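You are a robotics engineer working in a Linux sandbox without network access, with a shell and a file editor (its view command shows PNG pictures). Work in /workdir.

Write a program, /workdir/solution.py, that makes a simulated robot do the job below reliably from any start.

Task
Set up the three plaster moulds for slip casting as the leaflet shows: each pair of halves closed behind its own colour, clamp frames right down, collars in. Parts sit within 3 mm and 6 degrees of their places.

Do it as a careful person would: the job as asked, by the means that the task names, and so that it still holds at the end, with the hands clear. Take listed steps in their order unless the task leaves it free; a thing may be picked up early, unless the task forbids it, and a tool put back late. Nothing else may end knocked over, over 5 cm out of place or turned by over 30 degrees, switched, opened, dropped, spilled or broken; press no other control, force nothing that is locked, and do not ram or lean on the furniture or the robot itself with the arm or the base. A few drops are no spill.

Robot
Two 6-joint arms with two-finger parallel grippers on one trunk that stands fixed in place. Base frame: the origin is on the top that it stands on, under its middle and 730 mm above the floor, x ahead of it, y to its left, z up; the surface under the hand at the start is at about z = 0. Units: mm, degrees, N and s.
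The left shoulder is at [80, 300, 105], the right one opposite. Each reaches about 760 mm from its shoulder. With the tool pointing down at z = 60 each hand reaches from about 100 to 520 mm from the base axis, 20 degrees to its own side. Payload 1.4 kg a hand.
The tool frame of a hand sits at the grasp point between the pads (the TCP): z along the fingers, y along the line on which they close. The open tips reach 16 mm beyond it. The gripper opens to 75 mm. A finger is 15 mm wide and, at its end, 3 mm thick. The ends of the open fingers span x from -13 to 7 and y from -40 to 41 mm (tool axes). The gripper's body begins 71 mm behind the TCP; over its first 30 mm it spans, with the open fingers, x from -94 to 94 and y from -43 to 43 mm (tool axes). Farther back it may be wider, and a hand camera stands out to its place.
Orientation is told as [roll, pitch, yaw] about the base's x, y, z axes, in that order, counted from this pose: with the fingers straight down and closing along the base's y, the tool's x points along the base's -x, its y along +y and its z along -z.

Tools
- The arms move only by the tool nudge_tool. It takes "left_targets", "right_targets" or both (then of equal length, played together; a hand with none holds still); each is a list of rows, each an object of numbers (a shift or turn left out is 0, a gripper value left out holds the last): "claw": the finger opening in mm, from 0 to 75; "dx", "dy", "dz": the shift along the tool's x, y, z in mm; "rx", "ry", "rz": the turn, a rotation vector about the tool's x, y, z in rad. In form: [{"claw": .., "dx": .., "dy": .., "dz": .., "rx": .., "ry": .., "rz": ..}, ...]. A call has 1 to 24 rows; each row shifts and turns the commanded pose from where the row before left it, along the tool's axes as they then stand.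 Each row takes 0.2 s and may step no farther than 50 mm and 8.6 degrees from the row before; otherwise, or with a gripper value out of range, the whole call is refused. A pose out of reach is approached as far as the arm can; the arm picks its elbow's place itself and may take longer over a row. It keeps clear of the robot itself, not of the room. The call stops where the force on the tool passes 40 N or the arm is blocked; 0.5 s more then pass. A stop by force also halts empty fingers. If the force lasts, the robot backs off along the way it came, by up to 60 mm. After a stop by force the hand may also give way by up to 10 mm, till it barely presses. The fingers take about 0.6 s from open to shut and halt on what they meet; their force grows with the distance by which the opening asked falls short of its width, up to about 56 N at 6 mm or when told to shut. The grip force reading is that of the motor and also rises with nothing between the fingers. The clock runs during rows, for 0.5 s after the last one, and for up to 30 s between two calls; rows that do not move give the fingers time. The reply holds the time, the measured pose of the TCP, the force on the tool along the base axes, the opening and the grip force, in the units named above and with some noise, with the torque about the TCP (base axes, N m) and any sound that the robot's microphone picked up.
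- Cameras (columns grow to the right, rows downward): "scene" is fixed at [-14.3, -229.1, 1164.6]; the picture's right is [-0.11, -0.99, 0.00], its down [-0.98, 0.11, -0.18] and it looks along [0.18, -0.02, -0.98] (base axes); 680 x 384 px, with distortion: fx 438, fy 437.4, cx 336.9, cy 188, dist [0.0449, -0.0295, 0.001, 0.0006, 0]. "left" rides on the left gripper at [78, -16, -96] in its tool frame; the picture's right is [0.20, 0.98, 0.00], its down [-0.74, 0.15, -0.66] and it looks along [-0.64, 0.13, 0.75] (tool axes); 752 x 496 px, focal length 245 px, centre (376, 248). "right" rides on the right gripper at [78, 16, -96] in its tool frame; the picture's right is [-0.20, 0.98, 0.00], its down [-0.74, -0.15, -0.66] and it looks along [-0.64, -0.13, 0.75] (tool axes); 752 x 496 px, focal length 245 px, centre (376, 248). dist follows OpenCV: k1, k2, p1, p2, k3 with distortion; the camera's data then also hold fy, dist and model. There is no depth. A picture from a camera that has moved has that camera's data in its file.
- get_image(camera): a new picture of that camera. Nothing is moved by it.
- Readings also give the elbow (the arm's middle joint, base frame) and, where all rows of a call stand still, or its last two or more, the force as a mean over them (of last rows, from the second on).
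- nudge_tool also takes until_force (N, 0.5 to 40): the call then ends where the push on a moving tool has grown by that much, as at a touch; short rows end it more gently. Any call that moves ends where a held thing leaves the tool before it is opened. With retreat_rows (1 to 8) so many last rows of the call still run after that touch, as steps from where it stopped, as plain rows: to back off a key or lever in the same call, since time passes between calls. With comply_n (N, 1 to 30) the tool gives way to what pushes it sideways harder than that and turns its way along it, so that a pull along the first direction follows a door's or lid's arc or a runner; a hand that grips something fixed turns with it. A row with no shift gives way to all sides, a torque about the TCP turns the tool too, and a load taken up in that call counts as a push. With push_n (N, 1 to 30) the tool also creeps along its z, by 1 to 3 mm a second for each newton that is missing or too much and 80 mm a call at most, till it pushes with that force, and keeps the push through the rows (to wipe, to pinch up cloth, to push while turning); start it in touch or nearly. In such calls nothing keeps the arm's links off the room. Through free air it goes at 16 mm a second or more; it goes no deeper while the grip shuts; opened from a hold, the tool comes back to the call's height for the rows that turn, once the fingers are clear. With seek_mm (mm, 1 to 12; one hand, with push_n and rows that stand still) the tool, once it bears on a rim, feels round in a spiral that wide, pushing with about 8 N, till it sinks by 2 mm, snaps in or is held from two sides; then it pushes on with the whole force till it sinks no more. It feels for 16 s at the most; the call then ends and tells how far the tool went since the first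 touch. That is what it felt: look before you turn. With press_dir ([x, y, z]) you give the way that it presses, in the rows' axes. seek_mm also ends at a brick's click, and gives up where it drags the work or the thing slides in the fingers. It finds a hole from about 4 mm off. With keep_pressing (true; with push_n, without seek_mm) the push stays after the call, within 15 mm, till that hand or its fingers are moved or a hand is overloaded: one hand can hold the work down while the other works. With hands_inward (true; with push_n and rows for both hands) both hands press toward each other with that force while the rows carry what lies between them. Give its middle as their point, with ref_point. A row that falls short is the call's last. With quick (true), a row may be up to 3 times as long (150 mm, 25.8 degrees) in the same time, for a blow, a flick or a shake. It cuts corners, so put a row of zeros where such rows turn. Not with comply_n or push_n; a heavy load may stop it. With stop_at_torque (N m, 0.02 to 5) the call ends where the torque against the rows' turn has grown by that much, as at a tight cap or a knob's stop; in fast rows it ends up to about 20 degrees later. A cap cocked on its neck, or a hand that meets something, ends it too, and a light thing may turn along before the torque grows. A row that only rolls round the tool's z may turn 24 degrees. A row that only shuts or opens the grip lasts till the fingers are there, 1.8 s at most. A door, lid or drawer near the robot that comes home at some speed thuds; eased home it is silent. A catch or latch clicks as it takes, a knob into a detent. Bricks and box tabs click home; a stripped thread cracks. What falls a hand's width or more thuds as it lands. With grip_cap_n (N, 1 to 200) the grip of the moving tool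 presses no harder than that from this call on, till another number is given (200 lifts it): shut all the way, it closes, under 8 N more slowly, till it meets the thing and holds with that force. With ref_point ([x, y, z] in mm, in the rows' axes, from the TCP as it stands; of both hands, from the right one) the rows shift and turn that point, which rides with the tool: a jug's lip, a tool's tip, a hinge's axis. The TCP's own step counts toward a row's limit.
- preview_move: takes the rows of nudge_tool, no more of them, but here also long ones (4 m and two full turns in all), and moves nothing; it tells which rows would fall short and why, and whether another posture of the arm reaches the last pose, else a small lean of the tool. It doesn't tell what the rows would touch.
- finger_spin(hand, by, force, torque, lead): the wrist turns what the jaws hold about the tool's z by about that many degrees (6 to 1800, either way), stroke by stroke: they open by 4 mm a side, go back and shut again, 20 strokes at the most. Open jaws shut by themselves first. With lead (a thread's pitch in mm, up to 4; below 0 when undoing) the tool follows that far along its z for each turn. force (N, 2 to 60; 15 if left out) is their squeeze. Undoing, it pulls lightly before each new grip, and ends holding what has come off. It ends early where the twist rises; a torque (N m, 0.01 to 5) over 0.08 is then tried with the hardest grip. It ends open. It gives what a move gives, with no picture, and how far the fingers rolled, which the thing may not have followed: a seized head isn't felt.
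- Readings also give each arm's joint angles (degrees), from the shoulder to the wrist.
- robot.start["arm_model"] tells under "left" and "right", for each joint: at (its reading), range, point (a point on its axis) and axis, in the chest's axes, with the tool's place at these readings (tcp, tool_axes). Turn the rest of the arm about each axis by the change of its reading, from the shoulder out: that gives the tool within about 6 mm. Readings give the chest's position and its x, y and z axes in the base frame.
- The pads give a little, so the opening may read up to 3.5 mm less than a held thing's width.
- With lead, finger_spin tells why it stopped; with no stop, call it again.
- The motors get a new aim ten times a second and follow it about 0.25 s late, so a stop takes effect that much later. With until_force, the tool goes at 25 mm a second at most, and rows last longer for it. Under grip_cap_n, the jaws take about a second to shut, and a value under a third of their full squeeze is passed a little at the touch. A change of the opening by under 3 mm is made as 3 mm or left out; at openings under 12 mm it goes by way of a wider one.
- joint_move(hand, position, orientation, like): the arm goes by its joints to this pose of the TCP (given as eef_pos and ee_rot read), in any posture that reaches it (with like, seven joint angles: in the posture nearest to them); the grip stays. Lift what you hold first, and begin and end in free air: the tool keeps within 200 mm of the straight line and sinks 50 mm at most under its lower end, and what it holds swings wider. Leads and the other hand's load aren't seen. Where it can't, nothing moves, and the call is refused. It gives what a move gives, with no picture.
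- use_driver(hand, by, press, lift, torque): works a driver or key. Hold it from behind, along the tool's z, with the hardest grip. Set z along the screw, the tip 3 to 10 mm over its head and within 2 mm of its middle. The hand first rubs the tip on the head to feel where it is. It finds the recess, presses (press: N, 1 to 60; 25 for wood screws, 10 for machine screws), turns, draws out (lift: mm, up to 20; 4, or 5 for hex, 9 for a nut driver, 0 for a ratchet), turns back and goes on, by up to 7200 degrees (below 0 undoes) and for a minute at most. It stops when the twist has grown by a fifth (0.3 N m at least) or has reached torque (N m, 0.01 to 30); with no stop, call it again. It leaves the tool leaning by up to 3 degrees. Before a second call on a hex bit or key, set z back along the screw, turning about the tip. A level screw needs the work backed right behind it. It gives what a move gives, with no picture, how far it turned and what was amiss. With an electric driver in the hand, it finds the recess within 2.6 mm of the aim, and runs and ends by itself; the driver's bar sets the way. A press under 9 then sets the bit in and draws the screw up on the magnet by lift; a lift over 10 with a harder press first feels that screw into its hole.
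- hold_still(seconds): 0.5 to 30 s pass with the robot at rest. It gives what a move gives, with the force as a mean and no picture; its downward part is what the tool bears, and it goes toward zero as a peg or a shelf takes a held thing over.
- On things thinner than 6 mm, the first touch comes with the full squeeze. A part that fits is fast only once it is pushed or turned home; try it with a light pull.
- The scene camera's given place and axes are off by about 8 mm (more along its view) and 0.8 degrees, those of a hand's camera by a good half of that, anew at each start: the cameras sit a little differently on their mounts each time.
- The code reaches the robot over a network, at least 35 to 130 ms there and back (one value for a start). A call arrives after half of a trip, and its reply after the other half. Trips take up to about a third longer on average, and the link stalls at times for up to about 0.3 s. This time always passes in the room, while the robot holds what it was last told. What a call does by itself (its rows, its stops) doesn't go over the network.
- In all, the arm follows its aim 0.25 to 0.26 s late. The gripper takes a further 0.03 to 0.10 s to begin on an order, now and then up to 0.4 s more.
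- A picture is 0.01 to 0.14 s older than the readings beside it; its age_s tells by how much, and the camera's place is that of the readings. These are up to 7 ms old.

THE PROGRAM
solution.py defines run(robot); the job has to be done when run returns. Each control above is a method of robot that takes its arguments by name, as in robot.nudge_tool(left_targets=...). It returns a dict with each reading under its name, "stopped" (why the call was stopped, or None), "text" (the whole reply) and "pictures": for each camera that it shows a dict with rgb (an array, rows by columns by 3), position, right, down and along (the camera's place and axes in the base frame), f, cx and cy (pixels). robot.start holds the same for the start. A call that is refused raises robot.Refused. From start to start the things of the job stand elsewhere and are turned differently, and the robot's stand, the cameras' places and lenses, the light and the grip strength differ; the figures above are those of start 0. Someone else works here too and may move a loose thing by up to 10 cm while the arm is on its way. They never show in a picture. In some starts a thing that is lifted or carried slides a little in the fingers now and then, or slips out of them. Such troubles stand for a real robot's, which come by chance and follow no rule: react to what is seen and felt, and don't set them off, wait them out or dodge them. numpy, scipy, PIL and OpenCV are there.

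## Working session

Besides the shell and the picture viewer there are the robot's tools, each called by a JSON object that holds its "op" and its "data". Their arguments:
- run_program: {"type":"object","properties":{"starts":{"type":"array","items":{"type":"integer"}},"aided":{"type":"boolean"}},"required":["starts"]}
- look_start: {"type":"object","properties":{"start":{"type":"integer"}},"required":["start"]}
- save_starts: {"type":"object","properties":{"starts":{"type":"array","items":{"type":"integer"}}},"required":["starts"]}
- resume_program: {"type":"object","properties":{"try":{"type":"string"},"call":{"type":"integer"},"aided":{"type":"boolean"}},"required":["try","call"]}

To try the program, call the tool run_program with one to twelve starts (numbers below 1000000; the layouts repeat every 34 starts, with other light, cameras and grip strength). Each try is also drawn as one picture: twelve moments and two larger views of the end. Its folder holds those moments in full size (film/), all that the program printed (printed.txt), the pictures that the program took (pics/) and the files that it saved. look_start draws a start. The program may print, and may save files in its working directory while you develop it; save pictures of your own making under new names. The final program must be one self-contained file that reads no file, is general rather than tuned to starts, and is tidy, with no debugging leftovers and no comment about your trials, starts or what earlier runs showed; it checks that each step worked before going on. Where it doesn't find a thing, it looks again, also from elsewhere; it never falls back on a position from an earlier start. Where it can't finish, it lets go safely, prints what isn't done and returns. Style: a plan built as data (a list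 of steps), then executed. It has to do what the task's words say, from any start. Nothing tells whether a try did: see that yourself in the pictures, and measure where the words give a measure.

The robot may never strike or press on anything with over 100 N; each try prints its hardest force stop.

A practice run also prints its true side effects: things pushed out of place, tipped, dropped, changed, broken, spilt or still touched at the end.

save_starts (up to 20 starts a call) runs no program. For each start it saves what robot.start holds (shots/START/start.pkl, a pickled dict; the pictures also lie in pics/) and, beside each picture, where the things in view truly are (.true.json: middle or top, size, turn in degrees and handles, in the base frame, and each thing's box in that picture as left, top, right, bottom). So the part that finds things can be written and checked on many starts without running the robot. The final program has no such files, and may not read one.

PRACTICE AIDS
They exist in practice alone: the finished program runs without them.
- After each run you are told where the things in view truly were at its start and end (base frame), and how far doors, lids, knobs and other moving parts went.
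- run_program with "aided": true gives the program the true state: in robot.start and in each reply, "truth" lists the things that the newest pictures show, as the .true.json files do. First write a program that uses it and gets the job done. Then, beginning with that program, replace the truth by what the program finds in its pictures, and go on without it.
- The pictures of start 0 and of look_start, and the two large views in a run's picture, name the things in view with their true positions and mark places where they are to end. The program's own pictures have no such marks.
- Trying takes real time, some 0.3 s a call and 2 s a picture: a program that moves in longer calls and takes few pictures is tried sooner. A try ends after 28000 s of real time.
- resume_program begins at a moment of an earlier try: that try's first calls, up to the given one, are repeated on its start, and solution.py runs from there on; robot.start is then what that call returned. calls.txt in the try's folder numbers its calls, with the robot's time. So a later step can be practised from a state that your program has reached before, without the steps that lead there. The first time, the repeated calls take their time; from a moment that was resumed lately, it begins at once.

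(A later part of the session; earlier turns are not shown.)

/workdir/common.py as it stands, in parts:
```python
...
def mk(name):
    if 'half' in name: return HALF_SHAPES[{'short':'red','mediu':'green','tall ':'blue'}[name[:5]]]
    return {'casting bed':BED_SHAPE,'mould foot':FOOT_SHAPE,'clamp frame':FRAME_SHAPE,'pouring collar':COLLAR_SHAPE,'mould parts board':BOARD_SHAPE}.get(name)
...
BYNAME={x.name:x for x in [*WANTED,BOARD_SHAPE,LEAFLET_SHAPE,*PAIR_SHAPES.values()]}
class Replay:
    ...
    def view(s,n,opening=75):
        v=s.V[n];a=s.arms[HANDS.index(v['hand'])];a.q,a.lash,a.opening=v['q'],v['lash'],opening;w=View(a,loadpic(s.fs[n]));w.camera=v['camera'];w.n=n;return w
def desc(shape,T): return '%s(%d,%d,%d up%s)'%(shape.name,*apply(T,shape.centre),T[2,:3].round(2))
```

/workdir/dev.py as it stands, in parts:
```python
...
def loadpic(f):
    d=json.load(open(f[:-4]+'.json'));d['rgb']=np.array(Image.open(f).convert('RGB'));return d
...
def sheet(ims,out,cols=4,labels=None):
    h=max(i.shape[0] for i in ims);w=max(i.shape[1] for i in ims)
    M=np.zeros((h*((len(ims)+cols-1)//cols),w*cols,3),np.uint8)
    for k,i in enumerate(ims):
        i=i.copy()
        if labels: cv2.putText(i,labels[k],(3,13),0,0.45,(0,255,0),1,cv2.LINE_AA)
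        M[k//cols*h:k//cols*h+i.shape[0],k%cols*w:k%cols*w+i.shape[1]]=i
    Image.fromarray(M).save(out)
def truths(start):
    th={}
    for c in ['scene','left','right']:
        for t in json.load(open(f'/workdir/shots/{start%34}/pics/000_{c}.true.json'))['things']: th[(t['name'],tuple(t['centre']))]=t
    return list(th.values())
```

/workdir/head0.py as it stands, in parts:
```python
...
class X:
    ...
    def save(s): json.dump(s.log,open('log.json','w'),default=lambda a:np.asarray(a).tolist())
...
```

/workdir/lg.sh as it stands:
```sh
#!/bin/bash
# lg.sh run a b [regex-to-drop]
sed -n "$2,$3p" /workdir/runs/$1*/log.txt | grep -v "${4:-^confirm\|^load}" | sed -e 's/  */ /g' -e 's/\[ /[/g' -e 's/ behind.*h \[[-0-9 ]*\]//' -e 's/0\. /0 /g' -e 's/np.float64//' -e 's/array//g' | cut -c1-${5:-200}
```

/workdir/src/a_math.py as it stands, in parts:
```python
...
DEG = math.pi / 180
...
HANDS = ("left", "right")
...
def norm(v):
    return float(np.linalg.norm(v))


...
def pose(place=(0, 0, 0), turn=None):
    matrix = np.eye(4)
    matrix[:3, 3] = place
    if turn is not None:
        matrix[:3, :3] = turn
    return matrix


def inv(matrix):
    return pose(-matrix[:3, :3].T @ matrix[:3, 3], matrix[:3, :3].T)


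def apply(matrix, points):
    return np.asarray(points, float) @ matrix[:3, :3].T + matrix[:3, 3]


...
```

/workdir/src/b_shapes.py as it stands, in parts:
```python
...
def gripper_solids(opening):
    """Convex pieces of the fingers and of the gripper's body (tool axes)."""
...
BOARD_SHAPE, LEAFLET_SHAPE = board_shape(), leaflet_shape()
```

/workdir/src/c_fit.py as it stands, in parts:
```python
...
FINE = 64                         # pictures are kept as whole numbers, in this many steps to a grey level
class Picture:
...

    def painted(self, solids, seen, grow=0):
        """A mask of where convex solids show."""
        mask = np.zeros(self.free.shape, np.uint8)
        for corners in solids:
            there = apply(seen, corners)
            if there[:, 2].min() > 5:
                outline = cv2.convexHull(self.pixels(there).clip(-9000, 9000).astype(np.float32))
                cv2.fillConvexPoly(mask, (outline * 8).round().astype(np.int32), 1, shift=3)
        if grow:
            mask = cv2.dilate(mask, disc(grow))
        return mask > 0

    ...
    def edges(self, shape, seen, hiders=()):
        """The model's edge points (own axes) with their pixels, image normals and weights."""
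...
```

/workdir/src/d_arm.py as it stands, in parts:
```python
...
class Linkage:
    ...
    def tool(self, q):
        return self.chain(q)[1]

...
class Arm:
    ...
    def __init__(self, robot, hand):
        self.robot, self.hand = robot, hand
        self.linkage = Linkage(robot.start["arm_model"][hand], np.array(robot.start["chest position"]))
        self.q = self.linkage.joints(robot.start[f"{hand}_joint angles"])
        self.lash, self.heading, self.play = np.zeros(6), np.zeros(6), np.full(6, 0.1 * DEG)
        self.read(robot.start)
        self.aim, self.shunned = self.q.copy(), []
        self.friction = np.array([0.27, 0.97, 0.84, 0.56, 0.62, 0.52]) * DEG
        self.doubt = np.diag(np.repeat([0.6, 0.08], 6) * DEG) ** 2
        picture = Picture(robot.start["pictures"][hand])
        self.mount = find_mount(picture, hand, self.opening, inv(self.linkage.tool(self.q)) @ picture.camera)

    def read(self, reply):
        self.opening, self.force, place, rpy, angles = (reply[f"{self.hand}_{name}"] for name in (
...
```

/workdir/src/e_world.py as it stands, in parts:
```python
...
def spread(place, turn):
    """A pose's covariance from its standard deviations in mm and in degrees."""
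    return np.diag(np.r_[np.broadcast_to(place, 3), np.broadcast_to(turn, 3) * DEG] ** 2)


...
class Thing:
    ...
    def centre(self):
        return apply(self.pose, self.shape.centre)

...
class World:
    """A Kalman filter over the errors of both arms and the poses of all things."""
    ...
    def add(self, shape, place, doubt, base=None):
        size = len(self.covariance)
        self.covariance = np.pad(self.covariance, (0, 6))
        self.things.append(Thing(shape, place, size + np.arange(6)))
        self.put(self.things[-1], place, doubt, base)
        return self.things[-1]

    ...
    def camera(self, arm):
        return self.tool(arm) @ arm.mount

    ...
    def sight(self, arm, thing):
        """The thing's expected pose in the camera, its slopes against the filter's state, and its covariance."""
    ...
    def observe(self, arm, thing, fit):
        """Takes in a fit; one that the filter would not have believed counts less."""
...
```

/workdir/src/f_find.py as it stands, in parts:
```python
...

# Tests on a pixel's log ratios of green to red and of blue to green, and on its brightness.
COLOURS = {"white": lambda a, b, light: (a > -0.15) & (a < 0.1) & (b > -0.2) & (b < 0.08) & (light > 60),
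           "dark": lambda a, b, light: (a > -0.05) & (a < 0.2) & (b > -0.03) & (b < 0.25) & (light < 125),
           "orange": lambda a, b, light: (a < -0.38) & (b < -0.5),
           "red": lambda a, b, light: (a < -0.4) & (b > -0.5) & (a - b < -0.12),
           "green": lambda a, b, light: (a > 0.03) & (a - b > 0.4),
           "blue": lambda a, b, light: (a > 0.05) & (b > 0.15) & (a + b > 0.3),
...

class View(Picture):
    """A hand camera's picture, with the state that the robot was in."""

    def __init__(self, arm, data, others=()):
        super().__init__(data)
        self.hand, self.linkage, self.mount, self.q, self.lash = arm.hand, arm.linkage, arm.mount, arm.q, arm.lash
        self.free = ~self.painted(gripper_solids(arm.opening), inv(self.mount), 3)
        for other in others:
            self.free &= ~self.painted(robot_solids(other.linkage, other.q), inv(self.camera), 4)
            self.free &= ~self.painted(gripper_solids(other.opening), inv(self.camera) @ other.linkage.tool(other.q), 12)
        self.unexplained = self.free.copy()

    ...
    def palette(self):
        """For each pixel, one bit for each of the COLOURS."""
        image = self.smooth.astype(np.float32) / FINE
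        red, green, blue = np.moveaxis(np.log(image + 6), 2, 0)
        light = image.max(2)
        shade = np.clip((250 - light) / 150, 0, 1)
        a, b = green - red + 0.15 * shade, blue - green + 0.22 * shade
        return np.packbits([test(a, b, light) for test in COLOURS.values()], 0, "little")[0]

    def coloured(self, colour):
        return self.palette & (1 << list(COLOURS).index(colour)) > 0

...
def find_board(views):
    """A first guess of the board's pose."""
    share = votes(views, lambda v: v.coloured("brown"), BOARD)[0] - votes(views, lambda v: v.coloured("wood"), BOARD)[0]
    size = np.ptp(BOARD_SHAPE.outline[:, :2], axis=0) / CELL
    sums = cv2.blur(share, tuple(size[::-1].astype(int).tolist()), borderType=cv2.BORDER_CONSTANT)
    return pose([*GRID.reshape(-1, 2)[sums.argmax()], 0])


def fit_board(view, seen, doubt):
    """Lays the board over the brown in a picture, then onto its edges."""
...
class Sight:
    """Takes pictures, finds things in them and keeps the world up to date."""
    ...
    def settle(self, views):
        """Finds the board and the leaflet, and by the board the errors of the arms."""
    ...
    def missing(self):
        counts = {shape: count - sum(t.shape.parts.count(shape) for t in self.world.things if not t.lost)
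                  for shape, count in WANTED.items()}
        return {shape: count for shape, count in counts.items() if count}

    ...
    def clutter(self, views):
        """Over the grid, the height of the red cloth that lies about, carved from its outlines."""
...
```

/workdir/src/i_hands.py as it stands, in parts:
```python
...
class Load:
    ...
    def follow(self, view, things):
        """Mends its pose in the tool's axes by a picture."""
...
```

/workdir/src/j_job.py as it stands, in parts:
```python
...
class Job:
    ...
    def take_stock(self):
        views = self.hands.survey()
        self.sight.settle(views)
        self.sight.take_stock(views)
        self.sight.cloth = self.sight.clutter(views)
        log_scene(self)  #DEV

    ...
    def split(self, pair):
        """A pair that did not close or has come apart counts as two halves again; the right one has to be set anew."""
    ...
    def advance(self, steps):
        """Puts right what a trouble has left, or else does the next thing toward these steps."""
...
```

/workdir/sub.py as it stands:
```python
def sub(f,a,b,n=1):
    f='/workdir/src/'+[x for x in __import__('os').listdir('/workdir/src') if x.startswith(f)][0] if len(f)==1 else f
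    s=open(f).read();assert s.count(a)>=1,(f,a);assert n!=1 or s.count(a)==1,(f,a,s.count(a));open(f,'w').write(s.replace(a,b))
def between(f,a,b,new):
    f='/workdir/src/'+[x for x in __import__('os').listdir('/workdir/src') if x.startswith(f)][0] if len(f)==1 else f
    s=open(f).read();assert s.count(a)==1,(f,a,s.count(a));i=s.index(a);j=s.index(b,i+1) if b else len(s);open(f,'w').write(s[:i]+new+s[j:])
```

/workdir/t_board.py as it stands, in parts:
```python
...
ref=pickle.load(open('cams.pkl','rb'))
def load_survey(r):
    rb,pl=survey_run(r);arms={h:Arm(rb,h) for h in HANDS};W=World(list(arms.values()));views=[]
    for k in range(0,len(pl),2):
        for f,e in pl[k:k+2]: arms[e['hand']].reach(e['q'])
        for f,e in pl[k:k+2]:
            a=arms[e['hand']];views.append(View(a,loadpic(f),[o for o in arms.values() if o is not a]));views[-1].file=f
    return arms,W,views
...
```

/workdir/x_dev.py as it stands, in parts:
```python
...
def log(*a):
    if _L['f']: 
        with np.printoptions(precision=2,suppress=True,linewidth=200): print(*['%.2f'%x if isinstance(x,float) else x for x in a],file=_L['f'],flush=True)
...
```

```bash
cd /workdir; export OMP_NUM_THREADS=1 OPENBLAS_NUM_THREADS=1; cat > t_cast3.py <<'E'
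exec(open('common.py').read())
D=pickle.load(open('cast.pkl','rb'))
def ab(x):
    l=np.log(x.astype(float)+6);return np.column_stack([l[:,1]-l[:,0],l[:,2]-l[:,1],x.max(1).astype(float)])
G={};RUN={}
for r,h,n,S in D: G.setdefault((r.split('start')[1],h),[]).append(S);RUN[r.split('start')[1]]=r
C={};errs=[]
for k,L in G.items():
    B=np.vstack([ab(S['brown']) for S in L if 'brown' in S]);ref=np.median(B[(B[:,2]>60)&(B[:,2]<200),:2],0)
    x=ab(Picture(loadpic(f'runs/{RUN[k[0]]}/pics/000_{k[1]}.png')).smooth.reshape(-1,3)/FINE)
    m=(x[:,0]<-0.22)&(x[:,0]>-0.5)&(abs(x[:,0]-x[:,1]-0.04)<0.07)&(x[:,2]>60)&(x[:,2]<200);errs.append(np.r_[np.median(x[m,:2],0)-ref,m.mean()])
    for S in L:
        for c,x in S.items(): C.setdefault(c,[]).append(ab(x)-np.r_[ref,0])
errs=np.array(errs);print(errs.min(0),errs.max(0),errs.mean(0))
C={c:np.vstack(v) for c,v in C.items()};pickle.dump(C,open('cast2.pkl','wb'))
cols=dict(all=(70,70,70),wood=(200,200,0),brown=(150,80,30),white=(255,255,255),dark=(160,0,255),orange=(255,140,0),red=(255,0,0),green=(0,255,0),blue=(0,120,255))
ims=[]
for lo,hi in ((25,70),(70,130),(130,200),(200,250)):
    im=np.zeros((560,640,3),np.uint8);P=lambda a,b:(((a+0.9)*320).astype(int).clip(0,639),((0.95-b)*320).astype(int).clip(0,559))
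    for g in np.arange(-0.8,1.1,0.2): u,v=P(np.array(g),np.array(g));im[:,u]=40+50*(abs(g)<.01);im[v]=40+50*(abs(g)<.01)
    for c,col in cols.items():
        x=C[c];x=x[(x[:,2]>lo)&(x[:,2]<=hi)];x=x[np.random.default_rng(0).permutation(len(x))[:5000 if c=='all' else 1500]];u,v=P(x[:,0],x[:,1]);im[v,u]=col
    ims.append(im)
Image.fromarray(np.vstack([np.hstack(ims[:2]),np.hstack(ims[2:])])).save('v/a.png')
E
python t_cast3.py
```

```text
[-0.02 -0.05  0.05] [0.03 0.05 0.41] [ 0.   -0.    0.25]
```

View /workdir/v/a.png

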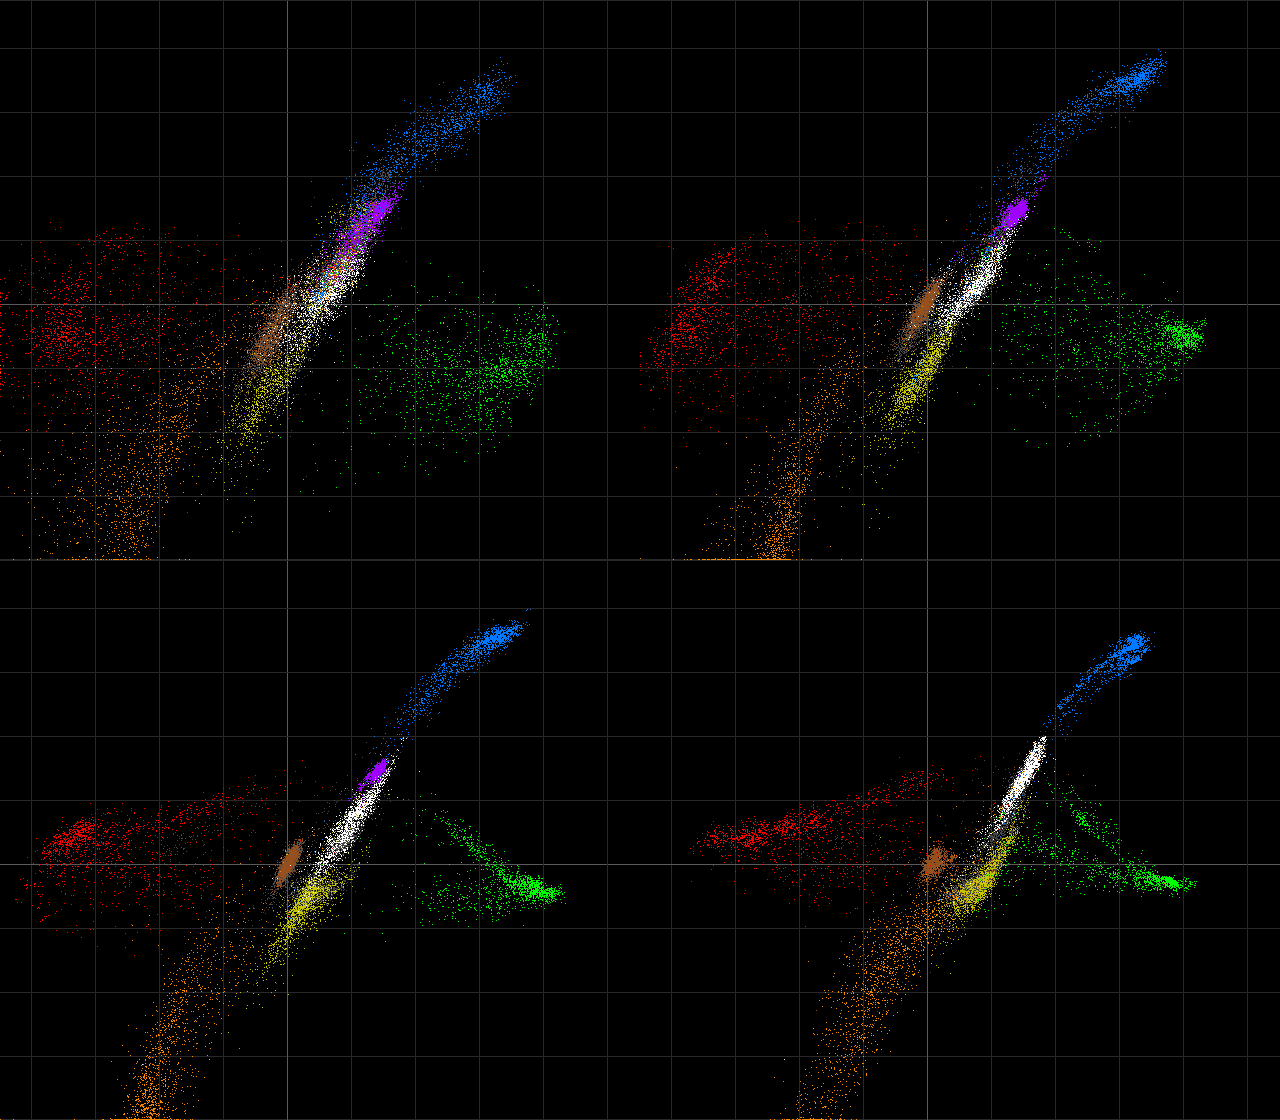

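```bash
cd /workdir; export OMP_NUM_THREADS=1 OPENBLAS_NUM_THREADS=1; cat > t_cast4.py <<'E'
exec(open('common.py').read())
D=pickle.load(open('cast.pkl','rb'))
def ab(x):
    l=np.log(x.astype(float)+6);return np.column_stack([l[:,1]-l[:,0],l[:,2]-l[:,1],x.max(1).astype(float)])
NEW = {"white": lambda a, b, light: (np.abs(a - b / 2 - 0.135) < 0.085) & (b > (light - 130) / 900)
                                    & (b < (light + 135) / 850) & (light > 55),
           "dark": lambda a, b, light: (np.abs(a - b / 2 - 0.13) < 0.08) & (b > 0.17) & (b < 0.42) & (light < 150),
           "orange": lambda a, b, light: (a < light / 1200 - 0.22) & (b < -0.22) & (a > b - 0.2),
           "red": lambda a, b, light: (a < -0.2) & (a < b - 0.2) & (b>-0.3),
           "green": lambda a, b, light: (a > 0.22) & (a - b / 1.5 > 0.26) & (b < 0.3),
           "blue": lambda a, b, light: (b > 0.42) & (a > 0.2),
           "brown": lambda a, b, light: (np.abs(a - b / 2) < 0.045) & (np.abs(b) < 0.14),
           "wood": lambda a, b, light: (a - b / 2 > 0.045) & (a - b / 2 < 0.22) & (b < (light - 130) / 900)}
G={}
for r,h,n,S in D: G.setdefault((r.split('start')[1],h),[]).append(S)
T={0:[],1:[]};K=list(NEW)
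for k,L in G.items():
    B=np.vstack([ab(S['brown']) for S in L if 'brown' in S]);ref=np.median(B[(B[:,2]>60)&(B[:,2]<200),:2],0)
    M=np.full((2,8,8),np.nan)
    for i,c in enumerate(K):
        x=[ab(S[c]) for S in L if c in S]
        if not x: continue
        x=np.vstack(x)
        if len(x)<100: continue
        sh=np.clip((250-x[:,2])/150,0,1)
        for j,c2 in enumerate(K):
            M[0,i,j]=OLD[c2](x[:,0]+.15*sh,x[:,1]+.22*sh,x[:,2]).mean() if (OLD:=COLOURS) else 0;M[1,i,j]=NEW[c2](x[:,0]-ref[0],x[:,1]-ref[1],x[:,2]).mean()
    T[0].append(M[0]);T[1].append(M[1])
for w in (0,1):
    A=np.array(T[w])*100;print('old new'.split()[w],' '*4,*['%7s'%c for c in K])
    for i,c in enumerate(K): print('%8s'%c,*['%3d/%3d'%(np.nanmean(A[:,i,j]),(np.nanmin if i==j else np.nanmax)(A[:,i,j])) for j in range(8)])
E
python t_cast4.py; cat t_find.py
```

```text
old        white    dark  orange     red   green    blue   brown    wood
   white  78/ 38   2/ 18   0/  1   0/  0   0/  0   0/  5   5/ 22   7/ 31
    dark  13/ 69  82/ 24   0/  0   0/  0   0/  0   9/ 90   0/  6   0/  3
  orange   1/ 10   0/  2  81/ 66   2/  7   0/  1   0/  2   2/  8   3/ 15
     red   0/  8   0/  1   0/  6  90/ 53   0/  0   0/  0   4/ 19   0/  5
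   green   1/ 15   0/  6   0/  0   0/  0  90/ 68   0/  1   0/  1  88/ 99
    blue   2/ 15   6/ 17   0/  0   0/  0   0/  0  88/ 53   0/ 18   0/  7
   brown   4/ 33   1/ 19   1/  2   0/  0   0/  0   0/  2  89/ 46   1/  8
    wood   4/ 18   0/  3   1/ 13   0/  0   0/  0   0/  2   1/ 16  83/ 59
new        white    dark  orange     red   green    blue   brown    wood
   white  85/ 55   3/ 23   0/  1   0/  0   0/  3   0/ 10   1/  5   9/ 28
    dark  14/ 43  86/ 54   0/  0   0/  0   0/  0   0/  0   0/  2   0/  0
  orange   1/ 11   0/  2  83/ 70   0/  7   0/  1   0/  2   0/  4  13/ 34
     red   0/  5   0/  1   0/  3  83/ 45   0/  0   0/  0   0/  8   0/  4
   green   1/ 14   0/  4   0/  0   0/  0  96/ 81   0/  0   0/  0   0/  6
    blue   3/ 19   6/ 16   0/  0   0/  0   0/  0  88/ 63   0/  2   0/  8
   brown   1/  7   1/ 19   1/  2   0/  0   0/  0   0/  1  90/ 75   1/ 14
    wood   5/ 27   0/  2   2/ 16   0/  0   4/ 49   0/  0   0/  7  73/ 29
exec(open('t_board.py').read().split("if __name__")[0])
SH={'bed':'B','foot':'F','frame':'C','collar':'P','red half':'S','green half':'M','blue half':'T'}
def desc(shape,T):
    c=apply(T,shape.centre);up=T[2,:3];return '%s(%d,%d,%d t%d)'%(SH.get(shape.name,shape.name),*c,angle(up,Z)/DEG)
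def match(st,shape,T):
    c=apply(T,shape.centre);th=[t for t in truths(st) if mk(t['name']) not in(None,BOARD_SHAPE)]
    t=min(th,key=lambda t:norm(t['centre']-c))
    if norm(t['centre']-c)>40: return '?'
    ok=mk(t['name']) is shape and abs(t['tilt']-angle(T[2,:3],Z)/DEG)<8
    if ok and t['tilt']<20 and shape is not COLLAR_SHAPE: ok=min(norm(offset(tpose(t,shape)@w,T)[5:]) for w in shape.twins)<10*DEG
    return '' if ok else 'X'
if __name__=='__main__':
  for r in sorted(glob.glob('runs/009*'))[int(sys.argv[1])::2]:
    st=int(r.split('start')[1]);t0=time.time();arms,W,views=load_survey(r);S=Sight(None,W)
    for v in views: v.camera=W.camera(v)
    S.settle(views);t1=time.time();S.take_stock(views);H=S.clutter(views)
    print(st,'%.0f+%.0fs'%(t1-t0,time.time()-t1),[s.name for s in S.missing()],' '.join(desc(t.shape,t.pose)+match(st,t.shape,t.pose) for t in W.things[2:] if match(st,t.shape,t.pose)),H.max(),flush=True)
    pickle.dump(dict(things=[(t.shape.name,t.pose) for t in W.things],H=H,errors=W.errors),open(f'scenes/{st}.pkl','wb'))
```

```bash
cd /workdir; export OMP_NUM_THREADS=1 OPENBLAS_NUM_THREADS=1; cat > t_cast5.py <<'E'
exec(open('common.py').read())
D=pickle.load(open('cast.pkl','rb'))
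def ab(x):
    l=np.log(x.astype(float)+6);return np.column_stack([l[:,1]-l[:,0],l[:,2]-l[:,1],x.max(1).astype(float)])
G={};RUN={}
for r,h,n,S in D: G.setdefault((r.split('start')[1],h),[]).append((n,S));RUN[r.split('start')[1]]=r
def mode(x):
    x=x[(x[:,2]>70)&(x[:,2]<220)];H,ea,eb=np.histogram2d(x[:,0],x[:,1],60,[(-0.7,-0.1)]*2);a,b=np.meshgrid(ea[1:]-.005,eb[1:]-.005,indexing='ij')
    H=cv2.GaussianBlur(H,(0,0),1.5)*(np.abs(a-b-0.03)<0.08);return np.array([a.flat[H.argmax()],b.flat[H.argmax()]])
E=[]
for k,L in G.items():
    B=np.vstack([ab(S['brown']) for n,S in L if 'brown' in S]);ref=np.median(B[(B[:,2]>60)&(B[:,2]<200),:2],0)
    x=ab(Picture(loadpic(f'runs/{RUN[k[0]]}/pics/000_{k[1]}.png')).smooth.reshape(-1,3)/FINE)
    y=np.vstack([ab(S['all']) for n,S in L if n<22])
    m=(x[:,0]<-0.22)&(x[:,0]>-0.5)&(abs(x[:,0]-x[:,1]-0.04)<0.07)&(x[:,2]>60)&(x[:,2]<200)
    E.append(np.r_[np.median(x[m,:2],0)-ref,mode(x)-ref,mode(y)-ref])
E=np.array(E);np.set_printoptions(precision=3);print(E.mean(0),E.std(0),E.min(0),E.max(0),sep='\n')
E
python t_cast5.py
```

```text
[ 0.001 -0.001  0.015  0.009  0.058  0.03 ]
[0.008 0.016 0.053 0.042 0.089 0.053]
[-0.019 -0.05  -0.013 -0.071 -0.013 -0.02 ]
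[0.029 0.048 0.241 0.224 0.297 0.237]
```

```bash
cd /workdir; export OMP_NUM_THREADS=1 OPENBLAS_NUM_THREADS=1; python - <<'E'
exec(open('sub.py').read())
between('f','# Tests on a pixel','class View','''# Tests on a pixel's tint, counted from that of the board, and on its brightness.
COLOURS = {
    "white": lambda a, b, light: (abs(a - b / 2 - 0.135) < 0.085) & (abs(b - light / 880) < 0.15) & (light > 55),
    "dark": lambda a, b, light: (abs(a - b / 2 - 0.13) < 0.08) & (abs(b - 0.29) < 0.12) & (light < 150),
    "orange": lambda a, b, light: (a < light / 1200 - 0.22) & (b < -0.22) & (a > b - 0.2),
    "red": lambda a, b, light: (a < -0.15) & (a < b - 0.17) & (b > -0.3),
    "green": lambda a, b, light: (a > 0.22) & (a - b / 1.5 > 0.2 + light / 1500) & (b < 0.3),
    "blue": lambda a, b, light: (a > 0.2) & (b > 0.42),
    "brown": lambda a, b, light: (abs(a - b / 2) < 0.05) & (abs(b) < 0.15),
    "wood": lambda a, b, light: (abs(a - b / 2 - 0.18) < 0.13) & (b < light / 900 - 0.13) & (b > -0.35)}


''')
between('f','        image = self.smooth.astype(np.float32) / FINE\n        red, green','    def coloured','''        a, b, light = self.tints()
        return np.packbits([test(a - self.cast[0], b - self.cast[1], light) for test in COLOURS.values()], 0, "little")[0]

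''')
sub('f','''        self.free = ~self.painted(gripper_solids(arm.opening), inv(self.mount), 3)
''','''        self.cast, self.free = arm.cast, ~self.painted(gripper_solids(arm.opening), inv(self.mount), 3)
''')
sub('c','''    def painted(self, solids''','''    def tints(self):
        """For each pixel: the log ratios of green to red and of blue to green, and the brightness."""
        image = self.smooth.astype(np.float32) / FINE
        red, green, blue = np.moveaxis(np.log(image + 6), 2, 0)
        return green - red, blue - green, image.max(2)

    def painted(self, solids''')
open('src/c_fit.py','a').write('''

def find_cast(picture):
    """The tint in which a camera shows the brown board, which fills much of its first picture."""
    a, b, light = picture.tints()
    brown = (abs(a + 0.36) < 0.14) & (abs(a - b - 0.04) < 0.07) & (abs(light - 130) < 70)
    return np.median(np.vstack([np.column_stack([a[brown], b[brown]]), np.tile([-0.35, -0.39], (500, 1))]), 0)
''')
sub('d','''inv(self.linkage.tool(self.q)) @ picture.camera)
''','''inv(self.linkage.tool(self.q)) @ picture.camera)
        self.cast = find_cast(picture)
''')
E
cat dev.py | head -12; python vw.py 018_start35 60,61 full 2 fit; n=$(grep -n "bed is not where" runs/018_start35/log.txt | head -1 | cut -d: -f1); ./lg.sh 018_start35 $((n-9)) $n "^xx" 150
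```

```text
import glob,json,os,pickle,time
KEEP=1
from PIL import Image
for _f in sorted(glob.glob('/workdir/src/*.py')): exec(compile(open(_f).read(),_f,'exec'))
exec(open('/workdir/x_dev.py').read())
np.set_printoptions(precision=2,suppress=True,linewidth=170)
def loadpic(f):
    d=json.load(open(f[:-4]+'.json'));d['rgb']=np.array(Image.open(f).convert('RGB'));return d
def overlay(pic,items,scale=4,r=None,size=None):
    """items: (shape,seen). returns upright crop"""
    px=np.vstack([pic.edges(s,T)[1] for s,T in items])
    if r=='full': x0,y0,x1,y1=0,0,pic.size[0],pic.size[1]
closed 55.50 [-0.3 0.0 1.0 -0.2 0.2 0.0]
 drive r 7 t325.1 F [1 0 -3] w55.5 
load 0.88 [0.1 -0.1 -0.3 0.1 1.1 -0.1]
look 60 bed:71 board:52 green:85 frame:82 frame:79 red:41 blue:92
travel right [([338., -337., 120.]), ([292., -65., 120.]), ([292., -65., 58.])]
 drive r 20 t330.2 F [0 0 1] w55.5 
load 0.81 [-0.0 -0.0 -0.2 0.1 -0.4 -0.0]
look 61 bed:39 board:58 foot:42 blue:83
confirm 0.39 1
== TROUBLE the bed is not where it was
```

View /workdir/v/a.png

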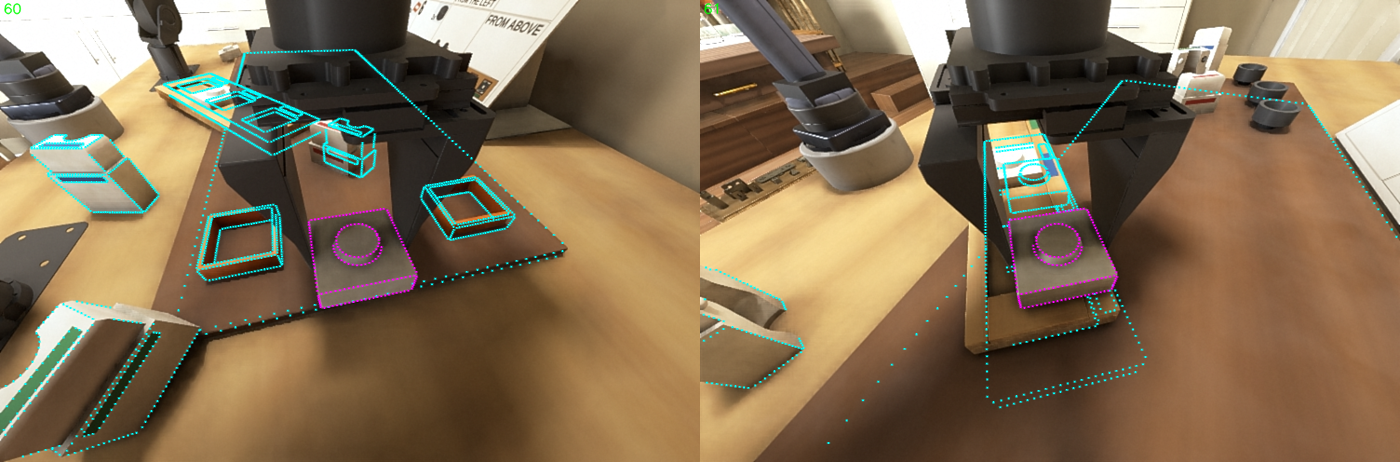

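```bash
cd /workdir; export OMP_NUM_THREADS=1 OPENBLAS_NUM_THREADS=1; cat > t_err.py <<'E'
# t_err.py run a b [hand]: per view, fitted places (camera @ fit) minus truth
import sys
exec(open('common.py').read())
d=pickle.load(open(glob.glob(f'runs/{sys.argv[1]}*')[0]+'/log.pkl','rb'));seen=set()
for v in d['views']:
    if not int(sys.argv[2])<=v['n']<=int(sys.argv[3]) or len(sys.argv)>4 and v['hand'][0]!=sys.argv[4]: continue
    if v['n'] in seen: continue
    last=[w for w in d['views'] if w['n']==v['n']][-1];seen.add(v['n']);v=last;s=''
    for name,T,sup,ln,post in v['fits'][:5]:
        sh=BYNAME[name];c=sh.centre.copy()
        if 'half' in name: c[0]=-12.5
        p=apply(v['camera']@T,c);ts=[t for k in range(v['n'],-1,-1) for t in d['truth'].get(k,[]) if mk(t['name']) is sh][:4]
        if ts: e=p-min((t['centre'] for t in ts),key=lambda t:norm(t-p));s+=' %s%d(%d %d %d)'%(name[:3],100*sup,*e.round())
    print(v['n'],v['hand'][0],s)
E
python t_err.py 018_start35 0 64 r
```

```text
1 r  fra88(-5 6 20) fra75(9 13 1)
3 r  bed28(12 -15 -3) blu83(-13 7 14)
5 r  bed60(16 8 -3) blu91(-12 3 15)
7 r  bed62(13 9 -4) blu86(-10 3 15) gre95(-12 3 15) fra92(-8 2 15)
9 r  bed40(5 16 -6) fra85(-5 6 20)
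11 r  bed42(13 -10 -8) fra96(-8 4 15) fra88(-5 4 20) blu94(-8 3 14)
13 r  gre82(-5 -1 12)
15 r  fra95(-5 5 18)
17 r 
19 r  gre94(-8 1 13) fra99(-8 2 15)
21 r  bed36(19 12 -4) gre92(-9 2 15) fra94(-7 2 13)
22 r 
23 r 
26 r  bed46(9 4 4)
29 r  bed13(13 -10 0)
30 r  bed56(4 7 -8)
33 r  foo90(-4 3 2)
34 r  gre95(-5 0 9) fra88(-5 1 8) foo82(0 3 4)
35 r  bed57(4 14 0) blu91(-10 1 2)
54 r  foo93(-4 3 8) bed68(17 7 10) gre90(-4 1 6) fra72(-4 -1 6)
55 r  foo89(-4 3 7) gre86(-4 0 4) fra81(-4 1 6) fra72(-3 1 10)
56 r  foo92(-4 1 5) gre86(-4 0 3) fra81(-4 1 4) fra90(-3 3 8)
57 r  foo91(-4 2 4) gre82(-3 0 2) fra82(-3 1 3) fra73(-2 0 6)
58 r  foo92(-4 2 4) bed72(17 1 1) gre83(-4 0 2) fra83(-3 1 3)
59 r  foo92(-4 2 4) bed74(16 2 1) gre82(-4 0 2) fra83(-3 2 3)
60 r  bed71(14 1 1) gre85(-4 1 2) fra82(-4 2 2) fra79(-1 -1 7)
61 r  bed39(17 -14 -13) foo42(19 2 -1) blu83(-5 0 0)
62 r  bed88(-5 3 12) red66(10 0 -1) fra79(8 7 9)
63 r  bed77(-6 3 12) blu88(-3 2 2)
64 r  bed77(-7 4 11) blu82(-4 1 1) foo85(-7 4 10) red63(12 0 1)
```

```bash
cd /workdir; export OMP_NUM_THREADS=1 OPENBLAS_NUM_THREADS=1; grep -n "def truths" -A6 dev.py; cat > t_find2.py <<'E'
# t_find2.py part nparts [runs..]: replays the survey; errors against the truth
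import sys
exec(open('t_board.py').read().split("if __name__")[0])
def survey_of(r):
    if '009_' in r:
        arms,W,views=load_survey(r);return W,views
    R=Replay(os.path.basename(r));W=World(R.arms);return W,[R.view(n) for n in range(22)]
if __name__=='__main__':
  runs=[glob.glob(f'runs/{x}*')[0] for x in sys.argv[3:]] or sorted(glob.glob('runs/018*')+glob.glob('runs/017*')+glob.glob('runs/009*'))
  for r in runs[int(sys.argv[1])::int(sys.argv[2])]:
    st=int(r.split('start')[1]);t0=time.time();W,views=survey_of(r);S=Sight(None,W)
    for v in views: v.camera=W.camera(v)
    S.settle(views);S.take_stock(views);H=S.clutter(views);th=truths(st);E=[];bad=''
    for t in W.things[2:]:
        c=t.shape.centre.copy();c[0]=-12.5 if 'half' in t.shape.name else c[0];p=apply(t.pose,c)
        e=p-min((x['centre'] for x in th if mk(x['name']) is t.shape),key=lambda x:norm(x-p),default=p+99)
        if norm(e)>35: bad+=' ?'+desc(t.shape,t.pose)
        else: E.append(np.r_[e,p[1]])
    E=np.array(E);sup={h:[] for h in HANDS}
    for v in views:
        f=S.follow(v)
        if S.board in f: sup[v.hand].append(f[S.board].support)
    print(r[5:],'%.0fs'%(time.time()-t0),[s.name for s in S.missing()],bad,'err',np.abs(E[:,:3]).max(0).round(),'board',[(round(np.median(x),2),round(np.percentile(x,20),2)) for x in map(list,sup.values())],int(H.max()),flush=True)
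E
(python t_find2.py 0 2 > o0.txt 2>&1 &  python t_find2.py 1 2 > o1.txt 2>&1; wait) ; sort o0.txt o1.txt | sed 's/np.float64//g'
```

```text
29:def truths(start):
30-    th={}
31-    for c in ['scene','left','right']:
32-        for t in json.load(open(f'/workdir/shots/{start%34}/pics/000_{c}.true.json'))['things']: th[(t['name'],tuple(t['centre']))]=t
33-    return list(th.values())
Still running in the background as job /tmp/bash_jobs.1000/65b7ac52b98f (pid 20988).
```

```bash
cd /workdir; sort o0.txt o1.txt | sed 's/np.float64//g; s/start//' | cut -c1-170
```

```text
009_102 32s []  err [8. 6. 4.] board [((0.91), (0.9)), ((0.95), (0.92))] 130
009_104 40s []  err [10.  4.  3.] board [((0.9), (0.8)), ((0.9), (0.83))] 160
009_105 38s []  ?red half(126,-191,14 up[1. 0. 0.]) err [5. 5. 2.] board [((0.98), (0.96)), ((0.9), (0.86))] 160
009_108 39s []  err [12.  1.  1.] board [((0.87), (0.73)), ((0.81), (0.76))] 160
009_110 42s []  ?blue half(316,-174,44 up[0. 0. 1.]) err [14.  1.  2.] board [((0.83), (0.64)), ((0.87), (0.76))] 160
009_112 37s []  err [6. 2. 2.] board [((0.78), (0.7)), ((0.84), (0.81))] 160
009_116 41s ['foot']  err [3. 6. 2.] board [((0.66), (0.63)), ((0.76), (0.71))] 150
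009_119 46s []  err [14.  4.  1.] board [((0.83), (0.81)), ((0.77), (0.74))] 160
009_121 38s []  err [5. 1. 2.] board [((0.85), (0.76)), ((0.86), (0.73))] 160
009_123 42s []  ?green half(232,-237,34 up[-0.   -0.17  0.98]) ?foot(142,-41,16 up[ 0.05 -0.13  0.99]) err [8. 5. 2.] board [((0.92), (0.9)), ((0.95), (0.88))] 160
009_129 38s []  err [4. 2. 2.] board [((0.73), (0.66)), ((0.74), (0.64))] 160
009_132 36s []  err [5. 2. 1.] board [((0.93), (0.85)), ((0.85), (0.82))] 150
017_102 42s []  err [9. 5. 2.] board [((0.96), (0.91)), ((0.97), (0.92))] 130
017_105 45s []  ?red half(128,-191,14 up[1. 0. 0.]) err [5. 3. 2.] board [((0.99), (0.95)), ((0.91), (0.85))] 160
017_108 39s ['foot']  err [14.  3.  1.] board [((0.88), (0.75)), ((0.79), (0.75))] 160
017_110 48s []  ?blue half(318,-174,44 up[ 0. -0.  1.]) err [18.  1.  6.] board [((0.83), (0.7)), ((0.88), (0.77))] 160
017_112 44s []  err [5. 2. 2.] board [((0.8), (0.73)), ((0.86), (0.82))] 160
017_115 41s []  err [14.  5.  9.] board [((0.9), (0.88)), ((0.89), (0.84))] 160
017_116 36s []  err [3. 3. 1.] board [((0.7), (0.67)), ((0.8), (0.73))] 150
017_117 40s []  err [11.  4.  2.] board [((0.84), (0.8)), ((0.8), (0.77))] 160
017_121 35s []  err [2. 3. 2.] board [((0.86), (0.77)), ((0.8), (0.75))] 160
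017_130 31s []  err [5. 2. 1.] board [((0.79), (0.76)), ((0.83), (0.79))] 160
018_34 35s []  err [9. 5. 4.] board [((0.96), (0.93)), ((0.97), (0.95))] 130
018_35 36s ['foot']  err [23. 20. 14.] board [((0.82), (0.67)), ((0.57), (0.51))] 160
018_36 38s []  err [11.  3.  3.] board [((0.8), (0.76)), ((0.77), (0.68))] 160
018_38 39s []  err [6. 2. 1.] board [((0.79), (0.71)), ((0.88), (0.77))] 160
018_39 30s []  ?foot(237,-159,20 up[ 0. -0.  1.]) err [11.  7.  1.] board [((0.86), (0.81)), ((0.88), (0.8))] 160
018_47 36s []  err [11.  6.  2.] board [((0.79), (0.67)), ((0.81), (0.78))] 160
018_48 48s []  err [4. 6. 1.] board [((0.88), (0.81)), ((0.81), (0.77))] 150
018_52 67s ['foot']  err [16.  4.  1.] board [((0.92), (0.86)), ((0.85), (0.81))] 160
018_57 39s []  err [7. 5. 2.] board [((0.87), (0.81)), ((0.84), (0.75))] 160
018_62 36s []  err [6. 2. 1.] board [((0.86), (0.78)), ((0.87), (0.85))] 160
```

```bash
cd /workdir; export OMP_NUM_THREADS=1 OPENBLAS_NUM_THREADS=1; cat > t_y.py <<'E'
exec(open('t_find2.py').read().split("if __name__=='__main__':\n  runs")[0])
W,views=survey_of(glob.glob('runs/018_start35')[0]);S=Sight(None,W)
for v in views: v.camera=W.camera(v)
S.board = W.add(BOARD_SHAPE, find_board(views), spread((25, 25, 0.1), (0.05, 0.05, 2)));ims=[]
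for view in views:
    W.advance(view);seen,_,doubt=W.sight(view,S.board);fit=fit_board(view,seen,doubt)
    if fit.support>0.5 and fit.length>20: W.observe(view,S.board,fit)
    if view.hand=='right':
        print(view.n,round(fit.support,2),round(fit.length),(W.errors['right'][0]/DEG).round(1),W.errors['right'][2,:3].round(),S.board.pose[:2,3].round())
        im=view.rgb.copy();im[view.coloured('brown')]//=np.array([1,2,1],np.uint8)
        for q in view.edges(BOARD_SHAPE,fit.seen)[1]: cv2.circle(im,tuple(q.round().astype(int).tolist()),2,(0,255,255),-1)
        ims.append(cv2.resize(im[::-1,::-1],None,fx=.6,fy=.6,interpolation=cv2.INTER_AREA))
print(W.arms[1].mount.round(2))
sheet(ims[:6],'v/a.png',3,[str(i) for i in range(1,22,2)][:6])
E
python t_y.py
```

```text
1 0.65 77 [ 0.7  0.5 -0.2 -1.1  0.5 -1.6] [ 0.  1. -1.] [357.  50.]
3 0.6 111 [ 1.2 -0.  -2.5 -0.2 -0.8 -2.3] [-15.   0.   3.] [381.  52.]
5 0.5 125 [ 1.2 -0.1 -2.4  0.4 -0.9 -2.3] [-15.   1.   3.] [377.  52.]
7 0.45 225 [ 1.2 -0.1 -2.4  0.4 -0.9 -2.3] [-15.   1.   3.] [377.  52.]
9 0.52 154 [ 1.3  0.1 -2.5  0.3 -0.8 -2. ] [-15.   1.   4.] [377.  52.]
11 0.44 111 [ 1.2  0.1 -2.5  0.3 -0.8 -2. ] [-15.   1.   4.] [377.  52.]
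13 0.76 73 [ 1.6  1.  -2.6 -0.1 -0.  -0.9] [-18.   0.   8.] [379.  51.]
15 0.77 32 [ 1.6  1.3 -2.7 -0.2  0.  -0.6] [-19.   0.   9.] [380.  51.]
17 0.0 0 [ 1.6  1.3 -2.7 -0.2  0.1 -0.6] [-19.   0.   9.] [379.  51.]
19 0.68 57 [ 1.6  1.3 -2.4 -0.3  0.1 -0.7] [-20.   1.   9.] [378.  51.]
21 0.23 147 [ 1.6  1.3 -2.4 -0.3  0.1 -0.7] [-20.   1.   9.] [378.  51.]
[[  -0.21   -0.74   -0.64   83.94]
 [   0.98   -0.16   -0.13   22.21]
 [  -0.     -0.66    0.76 -106.96]
 [   0.      0.      0.      1.  ]]
```

View /workdir/v/a.png

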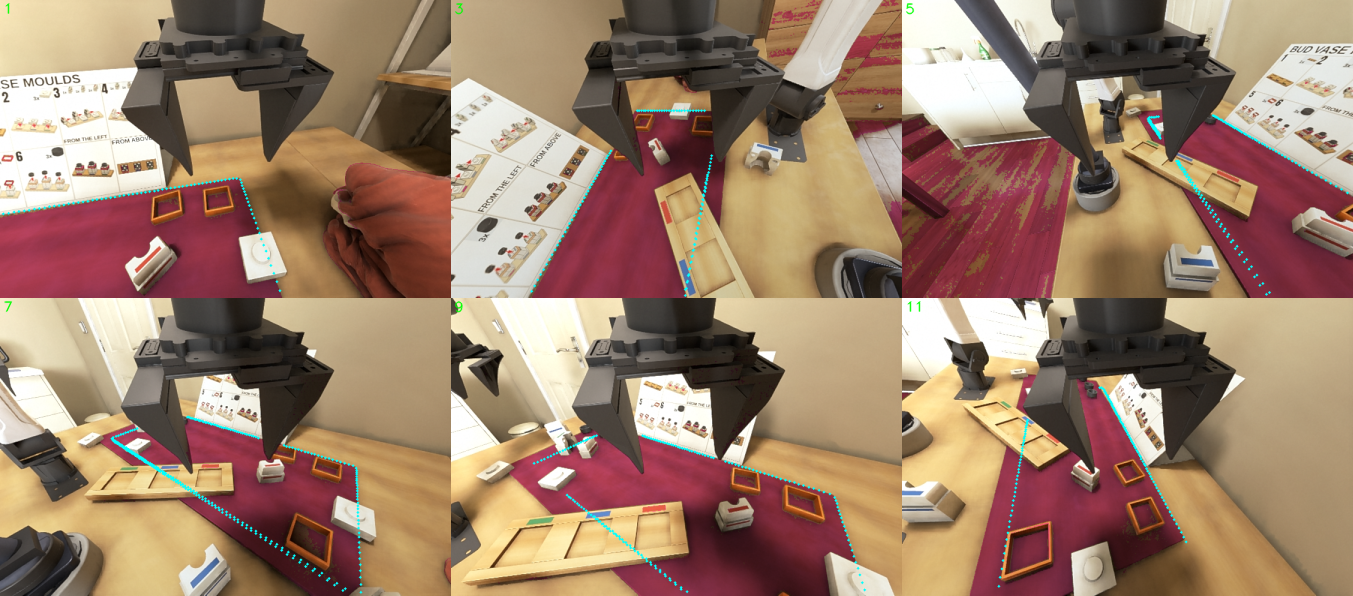

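```bash
cd /workdir; export OMP_NUM_THREADS=1 OPENBLAS_NUM_THREADS=1; python - <<'E'
exec(open('common.py').read())
for st in range(34):
    b=[t for t in truths(st) if 'board' in t['name']]
    print(st,[(t['centre'],t['size'],t['yaw']) for t in b],end=';')
for st in range(34):
    for t in truths(st):
        r=min(norm(np.array(t['centre'][:2])-(60,y)) for y in (300,-300))
        if mk(t['name']) and r<160: print('\n',st,t['name'],t['centre'],t['yaw'],t['tilt'],'r%d'%r,end='')
E
```

```text
0 [];1 [];2 [];3 [];4 [];5 [([355.0, 50.0, 5.0], [800.0, 330.0, 9.0], -90.0)];6 [];7 [([355.0, 0.0, 5.0], [800.0, 330.0, 9.0], -90.0)];8 [([305.0, 50.0, 5.0], [800.0, 330.0, 9.0], -90.0)];9 [];10 [];11 [];12 [];13 [];14 [];15 [];16 [([355.0, 100.0, 5.0], [800.0, 330.0, 9.0], -90.0)];17 [];18 [];19 [];20 [];21 [([334.0, 199.0, 5.0], [800.0, 330.0, 9.0], -89.0)];22 [];23 [];24 [([344.0, -101.0, 5.0], [800.0, 330.0, 9.0], -90.0)];25 [];26 [];27 [];28 [];29 [];30 [];31 [];32 [];33 [([355.0, 100.0, 5.0], [800.0, 330.0, 9.0], -90.0)];
 0 casting bed [108.0, -158.0, 17.0] 169.0 3 r149
 1 tall mould half [120.0, -178.0, 35.0] -105.0 0 r135
 1 medium mould half [199.0, -366.0, 35.0] -33.0 13 r153
 2 mould foot [187.0, -245.0, 21.0] -116.0 0 r138
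 2 tall mould half [150.0, -375.0, 39.0] 67.0 10 r117
 2 mould foot [197.0, 329.0, 21.0] 147.0 0 r140
 3 mould foot [181.0, 403.0, 21.0] -30.0 0 r158
 4 mould foot [183.0, 330.0, 19.0] -136.0 12 r126
 4 short mould half [133.0, 201.0, 23.0] -133.0 0 r123
 4 mould foot [165.0, -262.0, 17.0] -106.0 9 r111
 5 mould foot [168.0, 284.0, 17.0] 37.0 9 r109
 5 tall mould half [72.0, -157.0, 35.0] 48.0 0 r143
 6 mould foot [54.0, 145.0, 12.0] -6.0 0 r155
 7 mould foot [173.0, 380.0, 18.0] 47.0 9 r138
 8 clamp frame [205.0, -280.0, 17.0] -90.0 0 r146
 8 mould foot [120.0, 433.0, 17.0] -137.0 9 r145
 9 mould foot [166.0, 201.0, 16.0] 92.0 10 r145
 9 tall mould half [154.0, -385.0, 35.0] -161.0 0 r126
 10 short mould half [170.0, -376.0, 29.0] -126.0 11 r133
 11 mould foot [169.0, -252.0, 17.0] 157.0 10 r119
 11 mould foot [177.0, 356.0, 19.0] 101.0 14 r129
 12 mould foot [179.0, 356.0, 18.0] -95.0 13 r131
 13 mould foot [175.0, 359.0, 18.0] -127.0 10 r129
 16 mould foot [213.0, 331.0, 21.0] 156.0 0 r156
 17 medium mould half [194.0, -250.0, 14.0] 99.0 86 r143
 18 mould foot [157.0, 337.0, 16.0] 72.0 8 r103
 19 tall mould half [169.0, -345.0, 40.0] -135.0 12 r117
 19 mould foot [174.0, 357.0, 17.0] -91.0 12 r127
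 20 short mould half [72.0, 153.0, 23.0] -147.0 0 r147
 20 mould foot [143.0, -235.0, 17.0] -100.0 10 r105
 20 mould foot [166.0, 316.0, 18.0] 150.0 11 r107
 22 mould foot [182.0, 198.0, 21.0] -48.0 0 r159
 22 medium mould half [150.0, -243.0, 33.0] -25.0 10 r106
 23 mould foot [191.0, 376.0, 21.0] -153.0 0 r151
 24 mould foot [212.0, 261.0, 21.0] -127.0 0 r156
 25 mould foot [178.0, -226.0, 19.0] 4.0 16 r139
 26 short mould half [161.0, -249.0, 28.0] -109.0 10 r113
 27 short mould half [147.0, 307.0, 15.0] 43.0 90 r87
 28 mould foot [171.0, -221.0, 18.0] 117.0 10 r136
 28 mould foot [165.0, 325.0, 17.0] -90.0 12 r107
 29 mould foot [180.0, 340.0, 19.0] -36.0 11 r126
 29 mould foot [179.0, -220.0, 18.0] -4.0 14 r143
 31 short mould half [62.0, 168.0, 34.0] 149.0 0 r132
```

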